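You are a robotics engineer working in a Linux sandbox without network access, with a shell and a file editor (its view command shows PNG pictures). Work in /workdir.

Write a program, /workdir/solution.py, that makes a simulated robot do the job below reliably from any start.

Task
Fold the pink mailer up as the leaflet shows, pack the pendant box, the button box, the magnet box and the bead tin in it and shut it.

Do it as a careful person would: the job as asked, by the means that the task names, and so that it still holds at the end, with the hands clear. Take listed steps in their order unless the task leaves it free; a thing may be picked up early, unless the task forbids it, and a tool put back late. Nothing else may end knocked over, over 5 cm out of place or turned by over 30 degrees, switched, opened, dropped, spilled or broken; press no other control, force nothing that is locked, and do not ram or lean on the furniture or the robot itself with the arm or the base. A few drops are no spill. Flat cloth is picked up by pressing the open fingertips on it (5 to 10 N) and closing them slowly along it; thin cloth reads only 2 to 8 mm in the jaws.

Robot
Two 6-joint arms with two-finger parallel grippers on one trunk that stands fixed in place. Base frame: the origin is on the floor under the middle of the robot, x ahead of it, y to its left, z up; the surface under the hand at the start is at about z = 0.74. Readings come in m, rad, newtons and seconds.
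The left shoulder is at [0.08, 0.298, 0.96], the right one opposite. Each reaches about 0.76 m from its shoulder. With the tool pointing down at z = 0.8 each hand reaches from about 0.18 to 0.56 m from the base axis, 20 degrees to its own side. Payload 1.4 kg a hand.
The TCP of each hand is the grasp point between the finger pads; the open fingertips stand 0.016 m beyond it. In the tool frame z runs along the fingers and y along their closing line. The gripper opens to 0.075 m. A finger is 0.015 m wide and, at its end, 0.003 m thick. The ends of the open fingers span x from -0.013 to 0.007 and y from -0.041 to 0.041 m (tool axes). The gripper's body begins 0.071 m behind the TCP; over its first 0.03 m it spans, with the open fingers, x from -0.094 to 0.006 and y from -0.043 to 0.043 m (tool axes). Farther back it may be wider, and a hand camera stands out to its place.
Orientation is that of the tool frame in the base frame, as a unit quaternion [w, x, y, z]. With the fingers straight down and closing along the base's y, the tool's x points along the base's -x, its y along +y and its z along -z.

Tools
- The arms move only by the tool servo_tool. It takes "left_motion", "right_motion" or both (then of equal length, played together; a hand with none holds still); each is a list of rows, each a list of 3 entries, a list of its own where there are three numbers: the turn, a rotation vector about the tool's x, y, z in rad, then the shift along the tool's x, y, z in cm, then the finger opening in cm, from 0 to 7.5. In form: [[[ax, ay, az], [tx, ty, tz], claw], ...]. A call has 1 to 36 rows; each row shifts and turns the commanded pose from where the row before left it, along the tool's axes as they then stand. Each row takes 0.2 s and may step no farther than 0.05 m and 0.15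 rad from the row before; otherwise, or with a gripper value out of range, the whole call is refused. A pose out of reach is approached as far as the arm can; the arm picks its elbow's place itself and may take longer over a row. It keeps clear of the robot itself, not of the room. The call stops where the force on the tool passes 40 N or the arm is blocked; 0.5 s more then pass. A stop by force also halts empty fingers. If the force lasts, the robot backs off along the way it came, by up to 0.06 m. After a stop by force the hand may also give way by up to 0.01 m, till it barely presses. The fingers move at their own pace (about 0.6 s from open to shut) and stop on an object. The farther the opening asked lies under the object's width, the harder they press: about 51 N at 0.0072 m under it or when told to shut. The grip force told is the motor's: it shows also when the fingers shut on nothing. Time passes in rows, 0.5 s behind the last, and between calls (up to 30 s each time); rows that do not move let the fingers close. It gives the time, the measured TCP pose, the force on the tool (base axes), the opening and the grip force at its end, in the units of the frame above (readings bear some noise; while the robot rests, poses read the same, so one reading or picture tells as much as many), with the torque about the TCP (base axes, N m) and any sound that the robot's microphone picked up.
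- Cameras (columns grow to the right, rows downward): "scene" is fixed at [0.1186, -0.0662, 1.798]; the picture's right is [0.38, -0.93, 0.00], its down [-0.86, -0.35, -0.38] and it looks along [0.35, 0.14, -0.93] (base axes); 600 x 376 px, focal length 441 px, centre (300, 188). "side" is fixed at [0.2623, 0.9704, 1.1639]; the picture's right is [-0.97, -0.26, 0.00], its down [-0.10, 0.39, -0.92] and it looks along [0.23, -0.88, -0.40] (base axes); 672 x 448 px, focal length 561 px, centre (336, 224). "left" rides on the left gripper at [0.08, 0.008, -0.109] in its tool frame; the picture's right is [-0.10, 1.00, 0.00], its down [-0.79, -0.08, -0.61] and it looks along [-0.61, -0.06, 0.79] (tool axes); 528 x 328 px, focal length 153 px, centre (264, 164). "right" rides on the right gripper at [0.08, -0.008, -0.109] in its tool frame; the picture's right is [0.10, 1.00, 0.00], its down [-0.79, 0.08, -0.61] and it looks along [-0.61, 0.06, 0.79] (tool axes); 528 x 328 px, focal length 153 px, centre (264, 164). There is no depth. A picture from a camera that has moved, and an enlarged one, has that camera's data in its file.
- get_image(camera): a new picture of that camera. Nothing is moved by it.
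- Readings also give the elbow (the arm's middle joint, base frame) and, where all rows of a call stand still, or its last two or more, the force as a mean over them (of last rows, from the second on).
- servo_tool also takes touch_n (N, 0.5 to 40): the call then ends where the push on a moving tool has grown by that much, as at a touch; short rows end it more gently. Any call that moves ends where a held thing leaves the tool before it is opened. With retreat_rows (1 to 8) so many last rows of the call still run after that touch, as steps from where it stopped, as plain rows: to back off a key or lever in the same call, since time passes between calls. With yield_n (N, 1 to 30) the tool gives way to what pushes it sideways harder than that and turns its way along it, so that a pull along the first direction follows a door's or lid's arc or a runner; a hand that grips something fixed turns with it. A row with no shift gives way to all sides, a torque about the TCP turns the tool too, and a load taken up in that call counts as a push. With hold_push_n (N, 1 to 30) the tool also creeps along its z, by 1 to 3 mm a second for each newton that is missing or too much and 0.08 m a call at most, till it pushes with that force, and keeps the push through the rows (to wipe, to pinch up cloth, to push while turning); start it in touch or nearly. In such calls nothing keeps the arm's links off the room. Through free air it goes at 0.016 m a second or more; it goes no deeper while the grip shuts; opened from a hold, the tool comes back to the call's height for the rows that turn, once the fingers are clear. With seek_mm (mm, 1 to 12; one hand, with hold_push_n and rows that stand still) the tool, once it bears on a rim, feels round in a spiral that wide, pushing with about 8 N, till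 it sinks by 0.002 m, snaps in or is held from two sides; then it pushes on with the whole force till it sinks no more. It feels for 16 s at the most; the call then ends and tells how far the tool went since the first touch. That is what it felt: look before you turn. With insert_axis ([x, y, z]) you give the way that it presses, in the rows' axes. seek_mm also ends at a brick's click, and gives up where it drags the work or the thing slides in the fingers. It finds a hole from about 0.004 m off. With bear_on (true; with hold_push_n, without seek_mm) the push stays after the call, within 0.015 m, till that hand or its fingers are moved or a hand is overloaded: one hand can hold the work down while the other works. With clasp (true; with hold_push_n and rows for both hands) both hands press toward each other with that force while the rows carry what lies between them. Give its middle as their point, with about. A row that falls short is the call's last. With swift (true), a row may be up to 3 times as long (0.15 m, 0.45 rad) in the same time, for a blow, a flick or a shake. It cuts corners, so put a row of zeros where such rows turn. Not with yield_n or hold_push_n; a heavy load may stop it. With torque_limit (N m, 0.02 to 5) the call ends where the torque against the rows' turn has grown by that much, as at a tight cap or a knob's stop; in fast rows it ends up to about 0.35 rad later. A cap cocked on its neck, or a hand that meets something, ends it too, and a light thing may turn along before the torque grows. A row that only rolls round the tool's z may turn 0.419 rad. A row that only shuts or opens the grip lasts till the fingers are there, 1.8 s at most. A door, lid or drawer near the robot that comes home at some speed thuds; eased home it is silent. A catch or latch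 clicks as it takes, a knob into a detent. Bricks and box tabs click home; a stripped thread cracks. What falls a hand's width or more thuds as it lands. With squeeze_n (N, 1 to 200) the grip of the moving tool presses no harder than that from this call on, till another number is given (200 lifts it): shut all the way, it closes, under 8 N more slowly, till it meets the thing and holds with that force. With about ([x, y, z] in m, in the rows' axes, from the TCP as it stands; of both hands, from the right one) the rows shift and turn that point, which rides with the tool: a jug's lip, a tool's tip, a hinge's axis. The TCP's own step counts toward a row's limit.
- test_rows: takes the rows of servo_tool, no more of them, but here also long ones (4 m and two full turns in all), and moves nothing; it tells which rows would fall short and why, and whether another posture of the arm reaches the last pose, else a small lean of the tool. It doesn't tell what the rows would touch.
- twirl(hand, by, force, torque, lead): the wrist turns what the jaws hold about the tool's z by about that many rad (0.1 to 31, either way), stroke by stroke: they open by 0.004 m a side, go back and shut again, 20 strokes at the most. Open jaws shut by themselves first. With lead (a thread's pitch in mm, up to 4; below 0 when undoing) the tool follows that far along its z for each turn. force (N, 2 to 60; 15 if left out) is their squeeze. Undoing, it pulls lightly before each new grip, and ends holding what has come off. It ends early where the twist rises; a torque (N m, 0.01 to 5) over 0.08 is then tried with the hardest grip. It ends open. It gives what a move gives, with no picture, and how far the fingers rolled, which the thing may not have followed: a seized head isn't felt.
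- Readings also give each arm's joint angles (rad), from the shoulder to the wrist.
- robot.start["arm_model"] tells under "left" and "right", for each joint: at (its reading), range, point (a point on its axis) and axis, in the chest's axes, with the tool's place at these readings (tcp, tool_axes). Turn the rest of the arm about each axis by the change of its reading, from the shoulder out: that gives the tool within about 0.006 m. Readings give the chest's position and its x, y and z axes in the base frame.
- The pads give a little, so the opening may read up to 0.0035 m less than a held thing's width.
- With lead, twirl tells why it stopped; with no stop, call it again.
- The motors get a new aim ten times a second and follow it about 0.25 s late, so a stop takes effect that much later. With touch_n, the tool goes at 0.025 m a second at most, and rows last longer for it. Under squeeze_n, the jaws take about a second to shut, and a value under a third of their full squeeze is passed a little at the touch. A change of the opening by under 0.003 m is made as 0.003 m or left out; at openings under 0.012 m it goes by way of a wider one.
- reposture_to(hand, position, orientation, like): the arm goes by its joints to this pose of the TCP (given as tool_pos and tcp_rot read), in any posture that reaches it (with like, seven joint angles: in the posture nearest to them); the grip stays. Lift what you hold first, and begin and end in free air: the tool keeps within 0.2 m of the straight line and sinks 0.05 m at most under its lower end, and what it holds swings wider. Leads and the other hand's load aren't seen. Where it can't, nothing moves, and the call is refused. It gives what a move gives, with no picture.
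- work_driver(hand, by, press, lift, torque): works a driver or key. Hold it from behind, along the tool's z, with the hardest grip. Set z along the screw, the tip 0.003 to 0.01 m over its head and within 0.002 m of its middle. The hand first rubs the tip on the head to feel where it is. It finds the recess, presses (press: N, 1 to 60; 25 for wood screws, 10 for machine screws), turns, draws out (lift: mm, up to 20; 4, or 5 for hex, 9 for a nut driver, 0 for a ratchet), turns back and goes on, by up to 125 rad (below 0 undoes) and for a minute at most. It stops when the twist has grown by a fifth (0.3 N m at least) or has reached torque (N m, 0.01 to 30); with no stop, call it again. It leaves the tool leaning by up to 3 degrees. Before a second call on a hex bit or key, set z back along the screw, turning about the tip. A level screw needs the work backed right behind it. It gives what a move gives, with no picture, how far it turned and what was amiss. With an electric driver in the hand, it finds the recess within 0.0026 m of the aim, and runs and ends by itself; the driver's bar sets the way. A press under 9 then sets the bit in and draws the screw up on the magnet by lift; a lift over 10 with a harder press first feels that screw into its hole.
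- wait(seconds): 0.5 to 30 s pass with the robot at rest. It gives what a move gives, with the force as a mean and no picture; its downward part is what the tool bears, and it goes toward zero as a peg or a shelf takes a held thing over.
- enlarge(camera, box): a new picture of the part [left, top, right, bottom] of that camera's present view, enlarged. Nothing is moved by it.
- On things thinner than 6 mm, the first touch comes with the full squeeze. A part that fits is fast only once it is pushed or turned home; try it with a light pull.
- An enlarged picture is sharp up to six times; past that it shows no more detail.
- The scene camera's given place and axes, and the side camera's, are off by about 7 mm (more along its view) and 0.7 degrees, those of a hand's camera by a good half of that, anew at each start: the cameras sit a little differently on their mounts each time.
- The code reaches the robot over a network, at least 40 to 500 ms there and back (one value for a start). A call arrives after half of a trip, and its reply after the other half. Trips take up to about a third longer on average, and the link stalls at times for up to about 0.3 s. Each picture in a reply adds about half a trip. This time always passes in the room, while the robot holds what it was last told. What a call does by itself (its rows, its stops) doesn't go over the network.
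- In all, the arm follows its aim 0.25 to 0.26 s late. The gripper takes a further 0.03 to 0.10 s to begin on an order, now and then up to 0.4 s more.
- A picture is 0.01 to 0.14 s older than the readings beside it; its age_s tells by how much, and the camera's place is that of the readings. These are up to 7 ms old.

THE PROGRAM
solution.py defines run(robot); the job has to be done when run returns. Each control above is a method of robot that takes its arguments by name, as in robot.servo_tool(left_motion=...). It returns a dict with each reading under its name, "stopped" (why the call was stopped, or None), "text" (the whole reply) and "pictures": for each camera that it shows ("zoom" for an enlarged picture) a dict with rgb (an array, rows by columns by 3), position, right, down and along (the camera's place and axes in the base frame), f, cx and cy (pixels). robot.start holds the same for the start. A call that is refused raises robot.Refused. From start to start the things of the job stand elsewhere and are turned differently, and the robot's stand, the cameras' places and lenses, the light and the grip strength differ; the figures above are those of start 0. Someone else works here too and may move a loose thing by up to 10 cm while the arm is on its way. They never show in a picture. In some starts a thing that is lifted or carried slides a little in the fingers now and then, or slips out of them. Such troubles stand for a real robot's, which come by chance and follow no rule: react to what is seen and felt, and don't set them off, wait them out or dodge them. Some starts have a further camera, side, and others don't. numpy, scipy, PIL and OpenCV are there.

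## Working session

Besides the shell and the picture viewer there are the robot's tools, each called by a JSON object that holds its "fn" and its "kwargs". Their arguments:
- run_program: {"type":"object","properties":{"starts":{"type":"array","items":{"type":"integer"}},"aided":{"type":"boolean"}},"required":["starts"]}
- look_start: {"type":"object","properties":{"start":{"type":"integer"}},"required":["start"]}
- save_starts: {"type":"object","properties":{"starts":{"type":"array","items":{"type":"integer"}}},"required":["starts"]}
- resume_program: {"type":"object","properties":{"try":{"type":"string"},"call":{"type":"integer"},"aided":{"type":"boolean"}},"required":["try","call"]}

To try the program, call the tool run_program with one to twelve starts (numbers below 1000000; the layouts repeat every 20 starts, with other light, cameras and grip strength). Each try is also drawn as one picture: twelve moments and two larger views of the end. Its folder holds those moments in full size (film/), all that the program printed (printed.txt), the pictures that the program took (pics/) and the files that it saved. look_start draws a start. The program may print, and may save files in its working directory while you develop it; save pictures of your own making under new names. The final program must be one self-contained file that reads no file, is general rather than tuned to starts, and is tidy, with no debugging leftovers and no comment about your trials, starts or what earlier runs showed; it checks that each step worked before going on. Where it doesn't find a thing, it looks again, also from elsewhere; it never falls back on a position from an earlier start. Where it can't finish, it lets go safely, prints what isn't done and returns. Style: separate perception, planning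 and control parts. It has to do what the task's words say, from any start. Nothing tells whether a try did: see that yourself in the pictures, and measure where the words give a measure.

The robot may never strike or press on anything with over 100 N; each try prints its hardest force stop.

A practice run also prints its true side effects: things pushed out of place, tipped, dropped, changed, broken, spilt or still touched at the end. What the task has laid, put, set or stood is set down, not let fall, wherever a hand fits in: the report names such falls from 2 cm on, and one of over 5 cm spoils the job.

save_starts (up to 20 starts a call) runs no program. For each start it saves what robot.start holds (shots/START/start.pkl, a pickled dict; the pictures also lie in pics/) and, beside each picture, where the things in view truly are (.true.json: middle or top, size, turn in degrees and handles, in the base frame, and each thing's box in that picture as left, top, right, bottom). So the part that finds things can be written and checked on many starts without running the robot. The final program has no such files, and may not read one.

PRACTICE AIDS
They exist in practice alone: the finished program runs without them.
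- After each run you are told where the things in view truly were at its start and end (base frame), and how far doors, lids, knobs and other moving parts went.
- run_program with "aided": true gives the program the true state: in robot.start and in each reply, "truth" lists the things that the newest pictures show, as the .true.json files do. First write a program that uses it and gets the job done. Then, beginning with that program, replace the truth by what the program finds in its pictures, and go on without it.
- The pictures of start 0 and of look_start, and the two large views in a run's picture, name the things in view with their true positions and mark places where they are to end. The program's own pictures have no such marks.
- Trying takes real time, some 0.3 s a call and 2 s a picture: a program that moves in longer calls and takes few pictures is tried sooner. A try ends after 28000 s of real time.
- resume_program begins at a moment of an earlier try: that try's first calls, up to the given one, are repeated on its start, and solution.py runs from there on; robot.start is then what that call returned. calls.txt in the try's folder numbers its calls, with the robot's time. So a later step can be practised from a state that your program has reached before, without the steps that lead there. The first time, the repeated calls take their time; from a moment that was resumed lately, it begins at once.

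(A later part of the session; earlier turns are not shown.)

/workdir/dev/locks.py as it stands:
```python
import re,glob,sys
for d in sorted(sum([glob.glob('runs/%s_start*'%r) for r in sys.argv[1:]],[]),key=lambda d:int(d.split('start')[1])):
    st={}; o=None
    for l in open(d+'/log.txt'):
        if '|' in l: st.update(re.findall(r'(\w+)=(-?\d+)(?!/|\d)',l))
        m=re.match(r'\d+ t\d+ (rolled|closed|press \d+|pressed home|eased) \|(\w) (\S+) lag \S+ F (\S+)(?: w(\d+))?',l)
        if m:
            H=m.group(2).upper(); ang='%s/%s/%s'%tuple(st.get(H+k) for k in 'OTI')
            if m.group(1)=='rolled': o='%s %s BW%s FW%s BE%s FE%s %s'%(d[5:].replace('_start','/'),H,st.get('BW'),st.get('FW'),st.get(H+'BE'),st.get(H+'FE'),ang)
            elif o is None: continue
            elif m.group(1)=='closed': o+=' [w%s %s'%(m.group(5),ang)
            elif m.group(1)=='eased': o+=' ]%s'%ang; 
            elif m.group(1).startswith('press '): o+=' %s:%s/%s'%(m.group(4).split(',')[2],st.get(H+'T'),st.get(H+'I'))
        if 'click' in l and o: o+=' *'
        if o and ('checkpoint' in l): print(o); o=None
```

{"fn": "run_program", "kwargs": {"starts": [32,0,13,14,15,17], "aided": true}}

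```text
start 32: the program ran to its end; ended at 868 s after 538 calls; force stops 0; side effects: none; picture: runs/070_start32/film.png
truly, at the start (base frame, m): pink mailer middle [0.329, 0.074, 0.741], turned -65.0 degrees; pendant box middle [0.312, 0.4, 0.748], turned 89.0 degrees; pink mailer inside top [0.333, 0.075, 0.743], turned -65.0 degrees; button box middle [0.467, 0.423, 0.748], turned -103.0 degrees; magnet box middle [0.45, -0.215, 0.748], turned 64.0 degrees; bead tin middle [0.278, -0.217, 0.748], turned 68.0 degrees; pink mailer right front ear middle [0.292, -0.057, 0.741], turned to -0.0 degrees (shut 90.0, open 0.0); pink mailer left back ear middle [0.367, 0.204, 0.741], turned to 0.0 degrees (shut 90.0, open 0.0); pink mailer left outer wall middle [0.278, 0.184, 0.741], turned to -0.0 degrees (shut 90.0, open 0.0); pink mailer right outer wall middle [0.38, -0.037, 0.741], turned to -0.0 degrees (shut 90.0, open 0.0); pink mailer right wall top middle [0.398, -0.075, 0.741], turned to 0.0 degrees (shut 90.0, open 0.0); pink mailer left wall top middle [0.261, 0.222, 0.741], turned to 0.0 degrees (shut 90.0, open 0.0); pink mailer right inner wall middle [0.415, -0.112, 0.741], turned to 0.0 degrees (shut 90.0, open 0.0); pink mailer left inner wall middle [0.244, 0.26, 0.741], turned to 0.0 degrees (shut 90.0, open 0.0); pink mailer left lid wing middle [0.448, 0.239, 0.741], turned to 0.0 degrees (shut 90.0, open 0.0); pink mailer back wall middle [0.411, 0.111, 0.741], turned to -0.0 degrees (shut 90.0, open 0.0)
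truly, at the end (base frame, m): pink mailer middle [0.395, -0.001, 0.741], turned -91.0 degrees; pendant box middle [0.392, 0.003, 0.751], turned -1.0 degrees; pink mailer inside top [0.399, -0.001, 0.743], turned -91.0 degrees; button box middle [0.391, 0.005, 0.766], turned 178.0 degrees; magnet box middle [0.39, 0.003, 0.782], turned 89.0 degrees; bead tin middle [0.388, 0.001, 0.797], turned 54.0 degrees; pink mailer left wall top middle [0.397, 0.079, 0.819], turned to 87.8 degrees (shut 90.0, open 0.0); pink mailer right wall top middle [0.393, -0.081, 0.819], turned to 89.7 degrees (shut 90.0, open 0.0); pink mailer left front ear middle [0.368, 0.08, 0.779], turned to 89.5 degrees (shut 90.0, open 0.0); pink mailer right front ear middle [0.364, -0.08, 0.779], turned to 89.5 degrees (shut 90.0, open 0.0); pink mailer right outer wall middle [0.393, -0.084, 0.78], turned to 89.7 degrees (shut 90.0, open 0.0); pink mailer left outer wall middle [0.397, 0.083, 0.78], turned to 89.7 degrees (shut 90.0, open 0.0); pink mailer left inner wall middle [0.397, 0.075, 0.781], turned to 91.7 degrees (shut 90.0, open 0.0); pink mailer right inner wall middle [0.393, -0.077, 0.781], turned to 89.8 degrees (shut 90.0, open 0.0); pink mailer right lid wing middle [0.396, -0.071, 0.788], turned to 93.0 degrees (shut 90.0, open 0.0); pink mailer left lid wing middle [0.399, 0.069, 0.788], turned to 94.0 degrees (shut 90.0, open 0.0)
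truly, parts that move: pink mailer right front ear turns from 90 (shut) to 0 (open) degrees: -0 at the start, -35 to 166.8 on the way, 89.5 at the end; pink mailer left back ear turns from 90 (shut) to 0 (open) degrees: 0 at the start, -55.9 to 154.7 on the way, 89.5 at the end; pink mailer left outer wall turns from 90 (shut) to 0 (open) degrees: -0 at the start, -0.1 to 90.4 on the way, 89.7 at the end; pink mailer right outer wall turns from 90 (shut) to 0 (open) degrees: -0 at the start, -0.6 to 90.4 on the way, 89.7 at the end; pink mailer right wall top turns from 90 (shut) to 0 (open) degrees: 0 at the start, -0.9 to 90.9 on the way, 89.7 at the end; pink mailer left wall top turns from 90 (shut) to 0 (open) degrees: 0 at the start, -0.3 to 91 on the way, 87.8 at the end; pink mailer right inner wall turns from 90 (shut) to 0 (open) degrees: 0 at the start, 0 to 135.8 on the way, 89.8 at the end; pink mailer left inner wall turns from 90 (shut) to 0 (open) degrees: 0 at the start, 0 to 137.8 on the way, 91.7 at the end

start 0: the program ran to its end; ended at 783 s after 541 calls; force stops 0; side effects: none; picture: runs/070_start0/film.png
truly, at the start (base frame, m): pink mailer middle [0.404, 0.18, 0.741], turned -75.0 degrees; pendant box middle [0.603, 0.42, 0.748], turned 7.0 degrees; pink mailer inside top [0.408, 0.181, 0.743], turned -75.0 degrees; button box middle [0.437, 0.498, 0.748], turned -37.0 degrees; magnet box middle [0.436, -0.228, 0.748], turned -112.0 degrees; bead tin middle [0.577, -0.066, 0.748], turned 3.0 degrees; pink mailer left front ear middle [0.291, 0.256, 0.741], turned to -0.0 degrees (shut 90.0, open 0.0); pink mailer left outer wall middle [0.371, 0.298, 0.741], turned to -0.0 degrees (shut 90.0, open 0.0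); pink mailer left wall top middle [0.36, 0.338, 0.741], turned to 0.0 degrees (shut 90.0, open 0.0); pink mailer front wall middle [0.317, 0.156, 0.741], turned to -0.0 degrees (shut 90.0, open 0.0); pink mailer left inner wall middle [0.349, 0.377, 0.741], turned to 0.0 degrees (shut 90.0, open 0.0); pink mailer left back ear middle [0.462, 0.303, 0.741], turned to 0.0 degrees (shut 90.0, open 0.0); pink mailer back wall middle [0.491, 0.204, 0.741], turned to -0.0 degrees (shut 90.0, open 0.0); pink mailer right front ear middle [0.346, 0.057, 0.741], turned to -0.0 degrees (shut 90.0, open 0.0); pink mailer right outer wall middle [0.436, 0.062, 0.741], turned to -0.0 degrees (shut 90.0, open 0.0); pink mailer left lid wing middle [0.548, 0.324, 0.741], turned to 0.0 degrees (shut 90.0, open 0.0)
truly, at the end (base frame, m): pink mailer middle [0.408, 0.003, 0.741], turned -91.0 degrees; pendant box middle [0.405, 0.006, 0.751], turned -2.0 degrees; pink mailer inside top [0.412, 0.003, 0.743], turned -91.0 degrees; button box middle [0.403, 0.006, 0.766], turned 0.0 degrees; magnet box middle [0.401, 0.0, 0.782], turned -91.0 degrees; bead tin middle [0.403, 0.001, 0.797], turned 10.0 degrees; pink mailer left wall top middle [0.41, 0.083, 0.819], turned to 87.0 degrees (shut 90.0, open 0.0); pink mailer right wall top middle [0.406, -0.077, 0.819], turned to 88.4 degrees (shut 90.0, open 0.0); pink mailer left front ear middle [0.381, 0.084, 0.779], turned to 89.5 degrees (shut 90.0, open 0.0); pink mailer left outer wall middle [0.41, 0.087, 0.78], turned to 89.7 degrees (shut 90.0, open 0.0); pink mailer right front ear middle [0.377, -0.076, 0.779], turned to 89.5 degrees (shut 90.0, open 0.0); pink mailer left inner wall middle [0.409, 0.079, 0.781], turned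 to 92.4 degrees (shut 90.0, open 0.0); pink mailer right outer wall middle [0.406, -0.08, 0.78], turned to 89.7 degrees (shut 90.0, open 0.0); pink mailer left lid wing middle [0.412, 0.073, 0.788], turned to 94.6 degrees (shut 90.0, open 0.0); pink mailer right inner wall middle [0.406, -0.073, 0.781], turned to 91.0 degrees (shut 90.0, open 0.0); pink mailer right lid wing middle [0.409, -0.068, 0.788], turned to 91.8 degrees (shut 90.0, open 0.0)
truly, parts that move: pink mailer left front ear turns from 90 (shut) to 0 (open) degrees: -0 at the start, -51.2 to 155.5 on the way, 89.5 at the end; pink mailer left outer wall turns from 90 (shut) to 0 (open) degrees: -0 at the start, -0.3 to 90.4 on the way, 89.7 at the end; pink mailer left wall top turns from 90 (shut) to 0 (open) degrees: 0 at the start, 0 to 90.7 on the way, 87 at the end; pink mailer front wall turns from 90 (shut) to 0 (open) degrees: -0 at the start, -0 to 154.9 on the way, 89.3 at the end; pink mailer left inner wall turns from 90 (shut) to 0 (open) degrees: 0 at the start, -0.1 to 137.7 on the way, 92.4 at the end; pink mailer left back ear turns from 90 (shut) to 0 (open) degrees: 0 at the start, -61.8 to 159.7 on the way, 89.6 at the end; pink mailer back wall turns from 90 (shut) to 0 (open) degrees: -0 at the start, -0.5 to 157.7 on the way, 89.4 at the end; pink mailer right front ear turns from 90 (shut) to 0 (open) degrees: -0 at the start, -51.2 to 169 on the way, 89.5 at the end

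start 13: the program ran to its end; ended at 835 s after 575 calls; force stops 0; side effects: none; picture: runs/070_start13/film.png
truly, at the start (base frame, m): pink mailer middle [0.336, 0.067, 0.741], turned -98.0 degrees; pendant box middle [0.504, 0.339, 0.748], turned 22.0 degrees; pink mailer inside top [0.34, 0.066, 0.743], turned -98.0 degrees; button box middle [0.289, 0.355, 0.748], turned 61.0 degrees; magnet box middle [0.396, -0.234, 0.748], turned -17.0 degrees; bead tin middle [0.308, -0.262, 0.748], turned -115.0 degrees; pink mailer right wall top middle [0.314, -0.096, 0.741], turned to 0.0 degrees (shut 90.0, open 0.0); pink mailer left wall top middle [0.358, 0.229, 0.741], turned to 0.0 degrees (shut 90.0, open 0.0); pink mailer right inner wall middle [0.308, -0.136, 0.741], turned to 0.0 degrees (shut 90.0, open 0.0); pink mailer left inner wall middle [0.363, 0.27, 0.741], turned to 0.0 degrees (shut 90.0, open 0.0); pink mailer right outer wall middle [0.319, -0.054, 0.741], turned to -0.0 degrees (shut 90.0, open 0.0); pink mailer left outer wall middle [0.352, 0.188, 0.741], turned to -0.0 degrees (shut 90.0, open 0.0); pink mailer right back ear middle [0.41, -0.047, 0.741], turned to 0.0 degrees (shut 90.0, open 0.0); pink mailer left front ear middle [0.262, 0.181, 0.741], turned to -0.0 degrees (shut 90.0, open 0.0); pink mailer right front ear middle [0.234, -0.023, 0.741], turned to -0.0 degrees (shut 90.0, open 0.0); pink mailer left back ear middle [0.437, 0.157, 0.741], turned to 0.0 degrees (shut 90.0, open 0.0)
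truly, at the end (base frame, m): pink mailer middle [0.423, 0.003, 0.741], turned -89.0 degrees; pendant box middle [0.425, 0.008, 0.751], turned 91.0 degrees; pink mailer inside top [0.427, 0.003, 0.743], turned -89.0 degrees; button box middle [0.416, 0.395, 0.748], turned 53.0 degrees; magnet box middle [0.422, 0.008, 0.766], turned 1.0 degrees; bead tin middle [0.419, 0.001, 0.782], turned -123.0 degrees; pink mailer left wall top middle [0.422, 0.083, 0.819], turned to 88.7 degrees (shut 90.0, open 0.0); pink mailer right wall top middle [0.424, -0.077, 0.819], turned to 90.0 degrees (shut 90.0, open 0.0); pink mailer right front ear middle [0.395, -0.077, 0.779], turned to 89.5 degrees (shut 90.0, open 0.0); pink mailer left front ear middle [0.393, 0.083, 0.779], turned to 89.8 degrees (shut 90.0, open 0.0); pink mailer right outer wall middle [0.424, -0.08, 0.78], turned to 89.7 degrees (shut 90.0, open 0.0); pink mailer left outer wall middle [0.422, 0.087, 0.78], turned to 89.7 degrees (shut 90.0, open 0.0); pink mailer left inner wall middle [0.422, 0.079, 0.781], turned to 90.7 degrees (shut 90.0, open 0.0); pink mailer right inner wall middle [0.424, -0.073, 0.781], turned to 89.4 degrees (shut 90.0, open 0.0); pink mailer right lid wing middle [0.427, -0.067, 0.788], turned to 94.0 degrees (shut 90.0, open 0.0); pink mailer left lid wing middle [0.425, 0.072, 0.788], turned to 95.5 degrees (shut 90.0, open 0.0)
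truly, parts that move: pink mailer right wall top turns from 90 (shut) to 0 (open) degrees: 0 at the start, 0 to 90.9 on the way, 90 at the end; pink mailer left wall top turns from 90 (shut) to 0 (open) degrees: 0 at the start, -0.7 to 91.9 on the way, 88.7 at the end; pink mailer right inner wall turns from 90 (shut) to 0 (open) degrees: 0 at the start, 0 to 135.9 on the way, 89.4 at the end; pink mailer left inner wall turns from 90 (shut) to 0 (open) degrees: 0 at the start, 0 to 138.7 on the way, 90.7 at the end; pink mailer right outer wall turns from 90 (shut) to 0 (open) degrees: -0 at the start, -0.6 to 90.4 on the way, 89.7 at the end; pink mailer left outer wall turns from 90 (shut) to 0 (open) degrees: -0 at the start, -0.1 to 90.4 on the way, 89.7 at the end; pink mailer right back ear turns from 90 (shut) to 0 (open) degrees: 0 at the start, -49.6 to 157.3 on the way, 89.5 at the end; pink mailer left front ear turns from 90 (shut) to 0 (open) degrees: -0 at the start, -40.5 to 158.5 on the way, 89.8 at the end

start 14: the program ran to its end; ended at 888 s after 555 calls; force stops 0; side effects: none; picture: runs/070_start14/film.png
truly, at the start (base frame, m): pink mailer middle [0.445, 0.113, 0.741], turned -73.0 degrees; pendant box middle [0.557, 0.443, 0.748], turned -139.0 degrees; pink mailer inside top [0.449, 0.114, 0.743], turned -73.0 degrees; button box middle [0.466, 0.389, 0.748], turned -119.0 degrees; magnet box middle [0.689, -0.107, 0.748], turned -15.0 degrees; bead tin middle [0.463, -0.26, 0.748], turned -7.0 degrees; pink mailer right front ear middle [0.392, -0.012, 0.741], turned to -0.0 degrees (shut 90.0, open 0.0); pink mailer left front ear middle [0.33, 0.184, 0.741], turned to -0.0 degrees (shut 90.0,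 open 0.0); pink mailer left outer wall middle [0.409, 0.229, 0.741], turned to -0.0 degrees (shut 90.0, open 0.0); pink mailer left wall top middle [0.397, 0.269, 0.741], turned to 0.0 degrees (shut 90.0, open 0.0); pink mailer left inner wall middle [0.384, 0.308, 0.741], turned to 0.0 degrees (shut 90.0, open 0.0); pink mailer front wall middle [0.36, 0.086, 0.741], turned to -0.0 degrees (shut 90.0, open 0.0); pink mailer right wall top middle [0.494, -0.044, 0.741], turned to 0.0 degrees (shut 90.0, open 0.0); pink mailer right outer wall middle [0.482, -0.004, 0.741], turned to -0.0 degrees (shut 90.0, open 0.0); pink mailer right inner wall middle [0.506, -0.083, 0.741], turned to 0.0 degrees (shut 90.0, open 0.0); pink mailer left back ear middle [0.499, 0.237, 0.741], turned to 0.0 degrees (shut 90.0, open 0.0)
truly, at the end (base frame, m): pink mailer middle [0.4, -0.003, 0.741], turned -90.0 degrees; pendant box middle [0.395, -0.001, 0.751], turned -179.0 degrees; pink mailer inside top [0.404, -0.003, 0.743], turned -90.0 degrees; button box middle [0.398, -0.002, 0.766], turned -179.0 degrees; magnet box middle [0.398, -0.001, 0.782], turned -2.0 degrees; bead tin middle [0.398, -0.002, 0.797], turned 25.0 degrees; pink mailer left wall top middle [0.4, 0.077, 0.819], turned to 88.0 degrees (shut 90.0, open 0.0); pink mailer right wall top middle [0.399, -0.084, 0.819], turned to 89.6 degrees (shut 90.0, open 0.0); pink mailer left front ear middle [0.371, 0.077, 0.779], turned to 89.6 degrees (shut 90.0, open 0.0); pink mailer right front ear middle [0.37, -0.083, 0.779], turned to 89.5 degrees (shut 90.0, open 0.0); pink mailer left outer wall middle [0.4, 0.08, 0.78], turned to 89.7 degrees (shut 90.0, open 0.0); pink mailer right outer wall middle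 [0.399, -0.087, 0.78], turned to 89.7 degrees (shut 90.0, open 0.0); pink mailer left inner wall middle [0.4, 0.073, 0.781], turned to 91.4 degrees (shut 90.0, open 0.0); pink mailer right inner wall middle [0.399, -0.08, 0.781], turned to 89.9 degrees (shut 90.0, open 0.0); pink mailer left lid wing middle [0.403, 0.067, 0.788], turned to 92.9 degrees (shut 90.0, open 0.0); pink mailer right lid wing middle [0.402, -0.074, 0.788], turned to 92.8 degrees (shut 90.0, open 0.0)
truly, parts that move: pink mailer right front ear turns from 90 (shut) to 0 (open) degrees: -0 at the start, -37.7 to 166.9 on the way, 89.5 at the end; pink mailer left front ear turns from 90 (shut) to 0 (open) degrees: -0 at the start, -37.7 to 157.3 on the way, 89.6 at the end; pink mailer left outer wall turns from 90 (shut) to 0 (open) degrees: -0 at the start, -0.1 to 90.4 on the way, 89.7 at the end; pink mailer left wall top turns from 90 (shut) to 0 (open) degrees: 0 at the start, -0.3 to 91.1 on the way, 88 at the end; pink mailer left inner wall turns from 90 (shut) to 0 (open) degrees: 0 at the start, 0 to 137.1 on the way, 91.4 at the end; pink mailer front wall turns from 90 (shut) to 0 (open) degrees: -0 at the start, -0 to 151.1 on the way, 89.3 at the end; pink mailer right wall top turns from 90 (shut) to 0 (open) degrees: 0 at the start, -0.7 to 90.8 on the way, 89.6 at the end; pink mailer right outer wall turns from 90 (shut) to 0 (open) degrees: -0 at the start, -0.6 to 90.4 on the way, 89.7 at the end

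start 15: the program ran to its end; ended at 1241 s after 674 calls; force stops 0; side effects: none; picture: runs/070_start15/film.png
truly, at the start (base frame, m): pink mailer middle [0.4, 0.029, 0.741], turned -57.0 degrees; pendant box middle [0.395, 0.248, 0.748], turned -146.0 degrees; pink mailer inside top [0.404, 0.031, 0.743], turned -57.0 degrees; button box middle [0.416, 0.346, 0.748], turned 17.0 degrees; magnet box middle [0.648, -0.179, 0.748], turned -94.0 degrees; bead tin middle [0.695, -0.277, 0.748], turned -45.0 degrees; pink mailer left wall top middle [0.312, 0.167, 0.741], turned to 0.0 degrees (shut 90.0, open 0.0); pink mailer left outer wall middle [0.335, 0.132, 0.741], turned to -0.0 degrees (shut 90.0, open 0.0); pink mailer left inner wall middle [0.29, 0.202, 0.741], turned to 0.0 degrees (shut 90.0, open 0.0); pink mailer left front ear middle [0.27, 0.068, 0.741], turned to -0.0 degrees (shut 90.0, open 0.0); pink mailer left back ear middle [0.419, 0.164, 0.741], turned to 0.0 degrees (shut 90.0, open 0.0); pink mailer front wall middle [0.325, -0.019, 0.741], turned to -0.0 degrees (shut 90.0, open 0.0); pink mailer back wall middle [0.476, 0.078, 0.741], turned to -0.0 degrees (shut 90.0, open 0.0); pink mailer left lid wing middle [0.495, 0.209, 0.741], turned to 0.0 degrees (shut 90.0, open 0.0); pink mailer lid middle [0.551, 0.125, 0.741], turned to -0.0 degrees (shut 90.0, open 0.0); pink mailer right front ear middle [0.381, -0.105, 0.741], turned to -0.0 degrees (shut 90.0, open 0.0)
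truly, at the end (base frame, m): pink mailer middle [0.418, 0.005, 0.741], turned -89.0 degrees; pendant box middle [0.415, 0.01, 0.751], turned -180.0 degrees; pink mailer inside top [0.422, 0.005, 0.743], turned -89.0 degrees; button box middle [0.422, 0.009, 0.766], turned 0.0 degrees; magnet box middle [0.422, 0.013, 0.782], turned -89.0 degrees; bead tin middle [0.422, 0.011, 0.797], turned -46.0 degrees; pink mailer left wall top middle [0.417, 0.085, 0.819], turned to 87.7 degrees (shut 90.0, open 0.0); pink mailer right wall top middle [0.419, -0.075, 0.818], turned to 90.9 degrees (shut 90.0, open 0.0); pink mailer left front ear middle [0.388, 0.085, 0.779], turned to 89.5 degrees (shut 90.0, open 0.0); pink mailer left outer wall middle [0.417, 0.089, 0.78], turned to 89.7 degrees (shut 90.0, open 0.0); pink mailer right front ear middle [0.39, -0.075, 0.779], turned to 89.5 degrees (shut 90.0, open 0.0); pink mailer right outer wall middle [0.419, -0.078, 0.78], turned to 89.7 degrees (shut 90.0, open 0.0); pink mailer left inner wall middle [0.417, 0.082, 0.781], turned to 91.8 degrees (shut 90.0, open 0.0); pink mailer left lid wing middle [0.42, 0.075, 0.788], turned to 94.6 degrees (shut 90.0, open 0.0); pink mailer right inner wall middle [0.419, -0.071, 0.781], turned to 88.6 degrees (shut 90.0, open 0.0); pink mailer right lid wing middle [0.422, -0.065, 0.788], turned to 93.8 degrees (shut 90.0, open 0.0)
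truly, parts that move: pink mailer left wall top turns from 90 (shut) to 0 (open) degrees: 0 at the start, -1.3 to 90.5 on the way, 87.7 at the end; pink mailer left outer wall turns from 90 (shut) to 0 (open) degrees: -0 at the start, -1.4 to 90.4 on the way, 89.7 at the end; pink mailer left inner wall turns from 90 (shut) to 0 (open) degrees: 0 at the start, 0 to 137.9 on the way, 91.8 at the end; pink mailer left front ear turns from 90 (shut) to 0 (open) degrees: -0 at the start, -40 to 153.3 on the way, 89.5 at the end; pink mailer left back ear turns from 90 (shut) to 0 (open) degrees: 0 at the start, -60.5 to 156.1 on the way, 89.8 at the end; pink mailer front wall turns from 90 (shut) to 0 (open) degrees: -0 at the start, -0.5 to 151.6 on the way, 89.3 at the end; pink mailer back wall turns from 90 (shut) to 0 (open) degrees: -0 at the start, -0.5 to 157.1 on the way, 89.6 at the end; pink mailer left lid wing turns from 90 (shut) to 0 (open) degrees: 0 at the start, 0 to 162.4 on the way, 94.6 at the end
Drawing back: the tab of the left wall did not click home

start 17: the program ran to its end; ended at 88 s after 84 calls; force stops 0; side effects: none; picture: runs/070_start17/film.png
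truly, at the start (base frame, m): pink mailer middle [0.389, -0.004, 0.741], turned -101.0 degrees; pendant box middle [0.34, 0.407, 0.748], turned 157.0 degrees; pink mailer inside top [0.393, -0.004, 0.743], turned -101.0 degrees; button box middle [0.312, 0.204, 0.748], turned -66.0 degrees; magnet box middle [0.411, -0.385, 0.748], turned -68.0 degrees; bead tin middle [0.518, -0.25, 0.748], turned 23.0 degrees; pink mailer left front ear middle [0.322, 0.114, 0.741], turned to -0.0 degrees (shut 90.0, open 0.0); pink mailer front wall middle [0.301, 0.013, 0.741], turned to -0.0 degrees (shut 90.0, open 0.0); pink mailer left outer wall middle [0.412, 0.116, 0.741], turned to -0.0 degrees (shut 90.0, open 0.0); pink mailer right front ear middle [0.283, -0.088, 0.741], turned to -0.0 degrees (shut 90.0, open 0.0); pink mailer right outer wall middle [0.367, -0.124, 0.741], turned to -0.0 degrees (shut 90.0, open 0.0); pink mailer right wall top middle [0.359, -0.165, 0.741], turned to 0.0 degrees (shut 90.0, open 0.0); pink mailer left wall top middle [0.42, 0.157, 0.741], turned to 0.0 degrees (shut 90.0, open 0.0); pink mailer right inner wall middle [0.351, -0.205, 0.741], turned to 0.0 degrees (shut 90.0, open 0.0); pink mailer left inner wall middle [0.428, 0.197, 0.741], turned to 0.0 degrees (shut 90.0, open 0.0); pink mailer right back ear middle [0.457, -0.121, 0.741], turned to 0.0 degrees (shut 90.0, open 0.0)
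truly, at the end (base frame, m): pink mailer middle [0.389, -0.004, 0.741], turned -101.0 degrees; pendant box middle [0.34, 0.407, 0.748], turned 157.0 degrees; pink mailer inside top [0.393, -0.004, 0.743], turned -101.0 degrees; button box middle [0.312, 0.204, 0.748], turned -66.0 degrees; magnet box middle [0.411, -0.385, 0.748], turned -68.0 degrees; bead tin middle [0.518, -0.25, 0.748], turned 23.0 degrees; pink mailer right inner wall middle [0.351, -0.205, 0.741], turned to 0.0 degrees (shut 90.0, open 0.0); pink mailer right wall top middle [0.359, -0.165, 0.741], turned to 0.0 degrees (shut 90.0, open 0.0); pink mailer left inner wall middle [0.428, 0.197, 0.741], turned to 0.0 degrees (shut 90.0, open 0.0); pink mailer left wall top middle [0.42, 0.157, 0.741], turned to 0.0 degrees (shut 90.0, open 0.0); pink mailer left front ear middle [0.322, 0.114, 0.741], turned to -0.0 degrees (shut 90.0, open 0.0)
truly, parts that move: pink mailer left front ear turns from 90 (shut) to 0 (open) degrees: -0 at the start, -0 to -0 on the way, -0 at the end; pink mailer front wall turns from 90 (shut) to 0 (open) degrees: -0 at the start, -0 to -0 on the way, -0 at the end; pink mailer left outer wall turns from 90 (shut) to 0 (open) degrees: -0 at the start, -0 to -0 on the way, -0 at the end; pink mailer right front ear turns from 90 (shut) to 0 (open) degrees: -0 at the start, -0 to -0 on the way, -0 at the end; pink mailer right outer wall turns from 90 (shut) to 0 (open) degrees: -0 at the start, -0 to -0 on the way, -0 at the end; pink mailer right wall top turns from 90 (shut) to 0 (open) degrees: 0 at the start, 0 to 0 on the way, 0 at the end; pink mailer left wall top turns from 90 (shut) to 0 (open) degrees: 0 at the start, 0 to 0 on the way, 0 at the end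; pink mailer right inner wall turns from 90 (shut) to 0 (open) degrees: 0 at the start, 0 to 0 on the way, 0 at the end
```

```bash
cd /workdir && dev/sum.sh 070 && python3 dev/locks.py 070; ls runs | tail -8; cat dev/seg.sh dev/lg.sh dev/sum.sh
```

```text
## 070_start0 place cs95 cw119 rb139 tb157 cw167 cs187 rf207 sbe225 fe244 fe256 co270 rbw280 lk286 sbe315 fe336 fe348 co363 lk373 pack fw487 fw497 ft509 sl521 end 
   see 540 (415,5,-90.5) sc 0.88 miss [-0.2 -0.7] 0.5 LID=89/92
## 070_start13 place cs119 cw143 rb165 tb183 cw193 cs213 rf233 sbe251 fe270 fe282 co295 rbw305 lk311 sbe341 fe361 fe374 co389 lk399 pack fw520 fw530 ft542 sl555 end 
   [440] heard: thud / stopped in row 14 (left hand): the held thing left the tool; the commanded pose is now the measured one
   see 574 (418,2,-89.1) sc 0.92 miss [ 0.9 -0.7] -0.2 LID=90/92
## 070_start14 place cs117 cw141 rb163 tb181 cw191 cs211 rf231 sbe249 fe267 fe279 co292 rbw302 lk308 sbe329 fe349 fe360 co375 lk385 pack fw501 fw511 ft523 sl535 end 
   see 554 (411,1,-89.9) sc 0.88 miss [0.4 0.1] 0.0 LID=90/92
## 070_start15 place cs123 cw145 rb167 tb185 cw195 cs215 rf235 sbe253 fe272 fe283 co297 rbw307 lk313 lk359 sbe383 fe403 fe414 co428 lk438 pack fw620 fw630 ft642 sl654 end 
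PRINT Drawing back: the tab of the left wall did not click home
   see 673 (415,4,-89.1) sc 0.88 miss [ 0.5 -1.3] -0.1 LID=91/92
## 070_start17 
FAILURE Failure('could not take hold of the button box') [('stages', 2181), ('clear_table', 2033), ('park', 1534), ('pick', 1497)]
   see 21 (403,-1,-100.5) sc 0.81 
## 070_start32 place cs89 cw111 rb133 tb151 cw161 cs180 rf200 sbe218 fe236 fe247 co262 rbw272 lk278 sbe298 fe318 fe329 co344 lk354 pack fw484 fw494 ft506 sl518 end 
   see 537 (406,-0,-90.9) sc 0.86 miss [ 0.7 -0.1] 0.0 LID=87/92
070/0 L BW86 FW88 BE90 FE89 90/46/126 [w9 90/58/122 22:58/122 28:60/120 29:60/120 31:60/120 33:60/120 ]90/57/118 [w12 90/60/120 18:67/113 * 24:86/95 ]90/91/89
070/0 R BW88 FW91 BE90 FE90 90/46/126 [w12 90/57/121 26:69/111 29:73/107 * 29:80/100 ]90/91/90
070/13 L BW88 FW88 BE90 FE90 90/45/126 [w10 90/56/124 21:59/121 24:59/121 27:60/119 27:60/119 28:60/119 ]90/54/119 [w12 90/60/119 16:67/113 19:71/109 * 23:88/92 ]90/92/88
070/13 R BW88 FW91 BE89 FE92 90/44/127 [w16 90/49/124 22:69/111 27:78/103 * 28:82/99 ]90/91/89
070/14 L BW88 FW88 BE90 FE91 90/48/125 [w12 90/57/121 21:67/113 26:74/106 * 26:85/95 ]90/90/89
070/14 R BW88 FW91 BE91 FE91 90/44/127 [w13 90/53/123 20:66/113 24:69/111 28:69/111 27:72/109 * 29:82/99 ]90/91/89
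070/15 L BW88 FW88 BE91 FE90 90/49/124 [w11 90/58/120 19:67/113 26:67/113 28:68/112 30:68/112 31:72/108 ]90/67/108 [w9 90/67/114 19:67/114 26:67/114 27:67/114 27:67/114 29:67/114 ]90/67/108 [w9 90/69/111 20:69/111 26:69/111 28:69/111 28:69/111 28:69/111 ]90/67/107 *
070/15 L BW86 FW86 BE89 FE90 90/59/114 [w10 90/64/114 17:72/108 * 24:84/96 ]90/90/90
070/15 R BW88 FW91 BE90 FE90 90/44/126 [w12 90/54/123 21:60/119 26:60/119 29:63/116 27:65/115 31:67/113 ]90/62/113 [w12 90/62/118 19:71/109 24:74/106 * 28:82/99 ]90/94/86
070/32 L BW90 FW88 BE90 FE89 90/46/126 [w11 90/58/120 21:70/110 * 26:81/100 ]90/90/90
070/32 R BW90 FW91 BE90 FE90 90/46/126 [w13 90/55/122 26:70/110 26:78/102 * 26:81/99 ]90/91/89
068_start32
069_start32
070_start0
070_start13
070_start14
070_start15
070_start17
070_start32
#!/bin/bash
# seg.sh run start from to : the log between two call numbers
awk -v a=$3 -v b=$4 '{n=-1; if(match($0,/^[0-9]+ /)) n=$1+0; else if($1=="see"||$1=="item") n=$2+0; else if($2=="checkpoint") n=$5+0; else if(match($1,/^\[[0-9]+\]/)) n=substr($1,2)+0; if(n>=0) c=n; if(c>=a&&c<=b) print}' /workdir/runs/$1_start$2/log.txt | sed 's/== checkpoint [a-z]*-/== /; s/ call [0-9]* t[0-9]*//; s/hand out of reach, approached as far as the arm can/OOR/; s/; the commanded pose is now the measured one//' | cut -c1-${5:-180}
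#!/bin/bash
# lg.sh [from-stage] : logs of the newest run
cd /workdir/runs; n=$(ls | tail -1 | cut -d_ -f1)
for d in ${n}_start*; do echo "#### $d"; if [ -n "$1" ]; then sed -n "/checkpoint $1/,\$p" $d/log.txt; else cat $d/log.txt; fi | sed 's/hand out of reach, approached as far as the arm can/OOR/; s/== checkpoint/==/' | cut -c1-200; done
#!/bin/bash
# sum.sh [run] : steps tried, failures and the last sight of each start
cd /workdir/runs; n=${1:-$(ls | tail -1 | cut -d_ -f1)}
for d in $(ls -d ${n}_start* | sort -V); do echo "## $d $(grep "checkpoint" $d/log.txt | sed 's/== checkpoint //; s/ call.*//; s/^[a-z]*-//; s/creaseside/cs/; s/creasewall/cw/; s/raiseback/rb/; s/raisefront/rf/; s/startbackear/sbe/; s/foldear/fe/; s/rightbackwall/rbw/; s/creaseouter/co/; s/lockside/lk/; s/foldwing/fw/; s/foldtuck/ft/; s/shutlid/sl/; s/tiltback/tb/' | grep -v "^cal\|^clear\|^walls\|ears$\|side$\|^flaps\|^shut$" | tr '\n' ' ')"
grep "FAILURE\|PRINT\|leant on\|force on\|blocked\|heard: [^c]" $d/log.txt | sed 's/hand out of reach, approached as far as the arm can/OOR/' | cut -c1-200 | head -8; grep " see " $d/log.txt | tail -1 | cut -c1-150; done
```

```bash
cd /workdir && cat src/55_pack.py src/80_job.py src/90_run.py
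```

```text
class Packing(Moves):
    """Finds the items, puts them aside and stacks them in the mailer."""

    def look_for(self, *names):
        """Looks over the table, with the arms out of the way, till all of these have been seen. Gives those that weren't."""
        missing = {name: self.items[name].xy if name in self.items else self.box.origin[:2] for name in names}
        for lookout in LOOKOUTS:
            self.step_aside({hand: over_table(hand, *lookout) for hand in HANDS})
            table, items = self.eyes.scan_table(self.box, missing)
            self.table = self.table or table
            self.items.update(items)
            missing = {name: place for name, place in missing.items() if name not in items}
            if not missing:
                break
        return list(missing)

    def find_items(self, *names):
        missing = self.look_for(*names)
        if missing and self.look_for(*missing):
            raise Failure("could not find the " + " or the ".join(missing))

    def others(self, name):
        return [item for item in self.items.values() if item.name != name]

    def reach_for(self, hand, item, leans):
        """Brings the open hand over an item. Gives the grasp, or None if there is none."""
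        for heading, lean, width in grasps(hand, item, self.others(item.name), leans):
            pose = on_item(item.xy, heading, lean)
            way = [shifted(pose, z * UP) for z in (HOVER + 60, HOVER)]
            if not touches(self.box, hand, pose) and self.arms.can_go(hand, *way, pose, shifted(pose, (-24, 0, -2))):
                self.arms.go(hand, *way)
                return heading, lean, width
        return None

    def drag_nearer(self, hand, item):
        """Pulls an item that no grasp reaches toward the middle of the hand's range, with a fingertip on its top."""
        arms, s = self.arms, SIDE[hand]
        outward = turn(bearing(hand, item.xy) * UP)
        pull = 60 * unit(vec(430, -330 * s, 0) - (*item.xy, 0))
        for lean in (20, 0, 35, 50):
            R = outward @ axes((sin(lean), 0, -cos(lean)), (0, -s, 0))
            pose = Pose(vec(*item.xy, TABLE + ITEM_HEIGHT) + pull / 8 - R @ FINGERTIP, R, 0.0)
            way = [shifted(pose, 90 * UP), shifted(pose, 10 * UP)]
            if not touches(self.box, hand, pose, 3) and arms.can_go(hand, *way, pose, shifted(pose, pull)):
                arms.go(hand, *way)
                arms.go(hand, loaded(hand, pose, -5 * UP), loaded(hand, shifted(pose, pull), pull / 30 - 5 * UP), speed=50, may_stop=True)
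                say(self, "dragged", hand)
                self.lift_off(hand)
                return
        raise Failure("the %s lies out of reach" % item.name)

    def pick(self, name, leans):
        """Takes an item, where the hand's own camera shows it. Gives the hand and the grasp, or None if it needs other leans."""
        arms = self.arms
        for _ in range(8):
            item = self.items[name]
            hand = "left" if item.xy[1] > 0 else "right"
            grasp = self.reach_for(hand, item, leans)
            if not grasp and len(leans) == 1:
                return None
            if grasp:
                seen = self.eyes.identify([name], item.xy, 24, hand)
                if seen:
                    self.items[name] = seen
                    heading, lean, width = grasp
                    swing = 0 if name == "bead tin" else wrap(seen.yaw - item.yaw, 90 if name == "magnet box" else 180)
                    if abs(swing) > 12 or np.linalg.norm(seen.xy - item.xy) > 14:
                        continue
                    if self.close_on(hand, on_item(seen.xy, heading + swing, lean), width):
                        return hand, heading + swing, lean, width
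                arms.shift(hand, 80 * UP)
            else:
                self.drag_nearer(hand, item)
            self.find_items(name)
        raise Failure("could not take hold of the " + name)

    def close_on(self, hand, pose, width):
        arms = self.arms
        if not arms.go(hand, shifted(pose, 22 * UP), may_stop=True):
            arms.settle(hand, shifted(pose, 22 * UP))
            arms.shift(hand, -22 * UP, touch_n=10, may_stop=True)
        say(self, "down", hand)
        if arms.tip(hand)[2] < TABLE + 10:
            arms.shift(hand, 0 * UP, w=0, squeeze_n=ITEM_SQUEEZE, may_stop=True)
            say(self, "closed on %d" % width, hand)
            if self.holds(hand, width):
                return True
        arms.shift(hand, 0 * UP, w=75, may_stop=True)
        arms.shift(hand, HOVER * UP)
        return False

    def holds(self, hand, width):
        return -5 < self.arms.as_read(hand).w - width < 3

    def bring(self, hand, width, *poses, **options):
        """Carries the item through these poses. Tells whether it is still in the fingers."""
        stopped = self.arms.go(hand, *poses, carrying=True, may_stop=True, **options)
        say(self, "brought", hand)
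        return self.holds(hand, width) and "left the tool" not in (stopped or "")

    def set_down(self, hand, width, z):
        """Lowers the held item till it bears, the fingertips no lower than z, and lets go."""
        arms = self.arms
        done = self.bring(hand, width, shifted(arms.aim(hand), (z - arms.tip(hand)[2]) * UP), speed=20, touch_n=5)
        arms.go(hand, arms.pose(hand)._replace(w=min(width + 12, 75)))
        return done

    def park(self, name):
        """Sets an item down at the side, where it is out of the way and easy to take."""
        arms = self.arms
        for _ in range(4):
            hand, heading, lean, width = self.pick(name, (LEAN, 32, 38, 13, 0, -7))
            item, z = self.items[name], arms.tip(hand)[2]
            spot = parking_spot(self.table, self.clear, hand, self.others(name))
            swing = wrap(bearing(hand, spot) - bearing(hand, item.xy))
            for swing in (swing, 0, -heading):
                way = [on_item(xy, heading + a, lean, z + up, 0) for xy, a, up in ((item.xy, 0, 28), (spot, swing, 28), (spot, swing, 8))]
                if arms.can_go(hand, *way):
                    break
            done = self.bring(hand, width, *way, speed=150) and self.set_down(hand, width, z - 3)
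            arms.shift(hand, 100 * UP)
            if done:
                self.items[name] = item._replace(xy=spot, yaw=item.yaw + swing)
                return
            self.find_items(name)
        raise Failure("could not put the %s aside" % name)

    def stow(self, name, level):
        """Takes an item to the stack in the middle of the mailer."""
        arms, box = self.arms, self.box
        grasp = self.pick(name, (LEAN,))
        if not grasp:
            self.park(name)
            return
        hand, _, _, width = grasp
        depth = arms.tip(hand)[2] - TABLE
        way = into_box(box, hand, level, depth)
        if self.bring(hand, width, shifted(arms.aim(hand), 28 * UP), *way[:-1], speed=150):
            arms.settle(hand, way[-2], carrying=True, may_stop=True)
            if self.holds(hand, width) and self.bring(hand, width, shifted(arms.aim(hand), way[-1].p - way[-2].p), speed=80):
                self.set_down(hand, width, TABLE + BOARD + depth - 3)
        say(self, "stowed", hand)
        arms.shift(hand, max(TABLE + WALL + 30 - arms.tip(hand)[2], 0) * UP, speed=120)
        if abs(box.local(arms.tip(hand))[0]) < 175:
            arms.go(hand, *[shifted(pose, 10 * UP, arms.aim(hand).w) for pose in way[2:0:-1]])

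    def pack(self):
        """Stacks the items in the mailer. One that shows neither there nor on the table is noted."""
        level = 0
        for name in ITEMS:
            self.find_items(name)
            for _ in range(6):
                self.stow(name, level)
                self.step_aside({hand: over_table(hand, *LOOKOUTS[0]) for hand in HANDS})
                if self.eyes.identify([name], self.box.origin[:2], 24, z=TABLE + BOARD + (level + 1) * ITEM_HEIGHT):
                    level += 1
                    break
                if self.look_for(name):
                    self.doubts.append("the %s is neither on the table nor to be seen in the mailer" % name)
                    break
            else:
                raise Failure("could not pack the " + name)
            del self.items[name]


class Job(Closing):
    def survey(self):
        """Looks at the flat blank from several postures, which shows the errors of arms and cameras."""
        stations = ((330, 300, 170, 5, 0, 0), (420, 250, 90, 35, 10, 0), (300, 130, 110, 5, 25, 70), (450, 130, 120, 15, 0, 80),
                    (320, 200, 70, 20, 15, 20))
        for station in stations:
            self.step_aside({hand: over_table(hand, *station) for hand in HANDS})
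            self.box = self.eyes.find_flat(self.box) or self.box
        if not self.box:
            raise Failure("could not find the blank")

    def first_place(self):
        """Where the flat blank is worked on: on the table, and short of what stands behind."""
        return Mailer((min(max(335, self.table.front + 50), self.table.back - 318), 0, TABLE), -90)

    def clear_table(self):
        self.find_items(*ITEMS)
        log("table", self.table.front, self.table.back)
        self.clear = clearance(self.table, self.box, self.first_place())
        for name in ITEMS:
            if self.clear[self.table.cells(self.items[name].xy)] < 50:
                self.park(name)

    def place_blank(self):
        goal = self.first_place()
        for _ in range(9):
            self.step_aside({hand: at_rest(goal, hand) for hand in HANDS})
            box = self.eyes.find_flat(self.box)
            if box:
                self.box = box
            else:
                self.look()
            if np.linalg.norm(self.box.origin - goal.origin) < 10 and abs(wrap(self.box.yaw - goal.yaw)) < 3:
                return
            self.slide(next_stroke(self.box, goal))
        raise Failure("could not slide the blank into place")

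    def lay_out(self):
        self.place_blank()
        self.survey()

    def fill(self):
        self.hold("left", PACKING_PLACE)
        self.let_go("left")
        self.look()
        self.pack()

    def steps(self):
        return [("find the blank", self.survey),
                ("make room for it", self.clear_table),
                ("slide it into place", self.lay_out),
                ("raise the front and back walls", self.raise_walls),
                ("fold the left ears in", lambda: self.fold_ears("left")),
                ("roll and lock the left wall", lambda: self.build_side("left")),
                ("fold the right ears in", lambda: self.fold_ears("right")),
                ("roll and lock the right wall", lambda: self.build_side("right")),
                ("pack the four things", self.fill),
                ("bend the lid's flaps", self.bend_flaps),
                ("shut the lid", self.shut)]


def run(robot):
    job = Job(robot)
    steps = job.steps()
    try:
        while steps:
            steps[0][1]()
            del steps[0]
    except Failure as failure:
        print("Giving up:", failure)
        job.withdraw(*HANDS)
    for doubt in job.doubts:
        print("Not certain:", doubt)
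    print("Not done: " + "; ".join(name for name, _ in steps) if steps else "The mailer is folded, packed and shut.")
```

```bash
cd /workdir && cat runs/070_start17/log.txt | cut -c1-200 | head -120
```

```text
== checkpoint cal call 0 t0
   see 5 (402,-1,-101.2) sc 0.78 
   see 9 (404,-2,-100.7) sc 0.81 
   see 13 (403,-2,-100.5) sc 0.79 
   see 17 (403,-2,-100.6) sc 0.82 
   see 21 (403,-1,-100.5) sc 0.81 
== checkpoint clear call 21 t19
   item 24 scene but (325,206,-66) 0.72 1.00 0.58 0.41 miss [-1.3  0.3] 1
   item 25 scene bea (533,-248,0) 0.33 0.44 0.47 1.00 miss [0.8 1.9]
   item 26 scene mag (427,-382,22) 0.09 0.16 1.00 0.50 miss [1.1 0.3] 1
   item 27 scene pen (351,409,-22) 1.00 0.77 0.52 0.48 miss [-0.8  0.7] -1
table 224.0 712.0
   item 30 left but (323,205,-65) 0.46 miss [0.7 1.3] -1
   item 34 scene but (325,206,-66) 0.72 1.00 0.58 0.41 miss [-1.3  0.3] 1
   item 37 left but (324,205,-66) 0.48 miss [0.2 1.3] 1
   item 41 scene but (325,206,-66) 0.72 1.00 0.58 0.42 miss [-1.3  0.3] 1
   item 44 left but (324,205,-65) 0.48 miss [0.2 0.8] -1
   item 48 scene but (325,206,-66) 0.72 1.00 0.58 0.42 miss [-1.3  0.3] 1
   item 51 left but (323,205,-66) 0.47 miss [0.7 1.3] 1
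   item 55 scene but (325,206,-66) 0.72 1.00 0.58 0.41 miss [-1.3  0.3] 1
   item 58 left but (324,205,-65) 0.47 miss [0.2 0.8] -1
   item 62 scene but (325,206,-66) 0.72 1.00 0.58 0.41 miss [-1.3  0.3] 1
   item 65 left but (323,205,-65) 0.50 miss [0.7 0.8] -1
   item 69 scene but (325,206,-66) 0.72 1.00 0.58 0.41 miss [-1.3  0.3] 1
   item 72 left but (324,205,-65) 0.49 miss [0.2 0.8] -1
   item 76 scene but (325,206,-66) 0.73 1.00 0.58 0.41 miss [-1.3  0.3] 1
   item 79 left but (323,205,-65) 0.47 miss [0.7 1.3] -1
   item 83 scene but (325,206,-66) 0.73 1.00 0.58 0.41 miss [-1.3  0.3] 1
FAILURE Failure('could not take hold of the button box') [('stages', 2181), ('clear_table', 2033), ('park', 1534), ('pick', 1497)]
```

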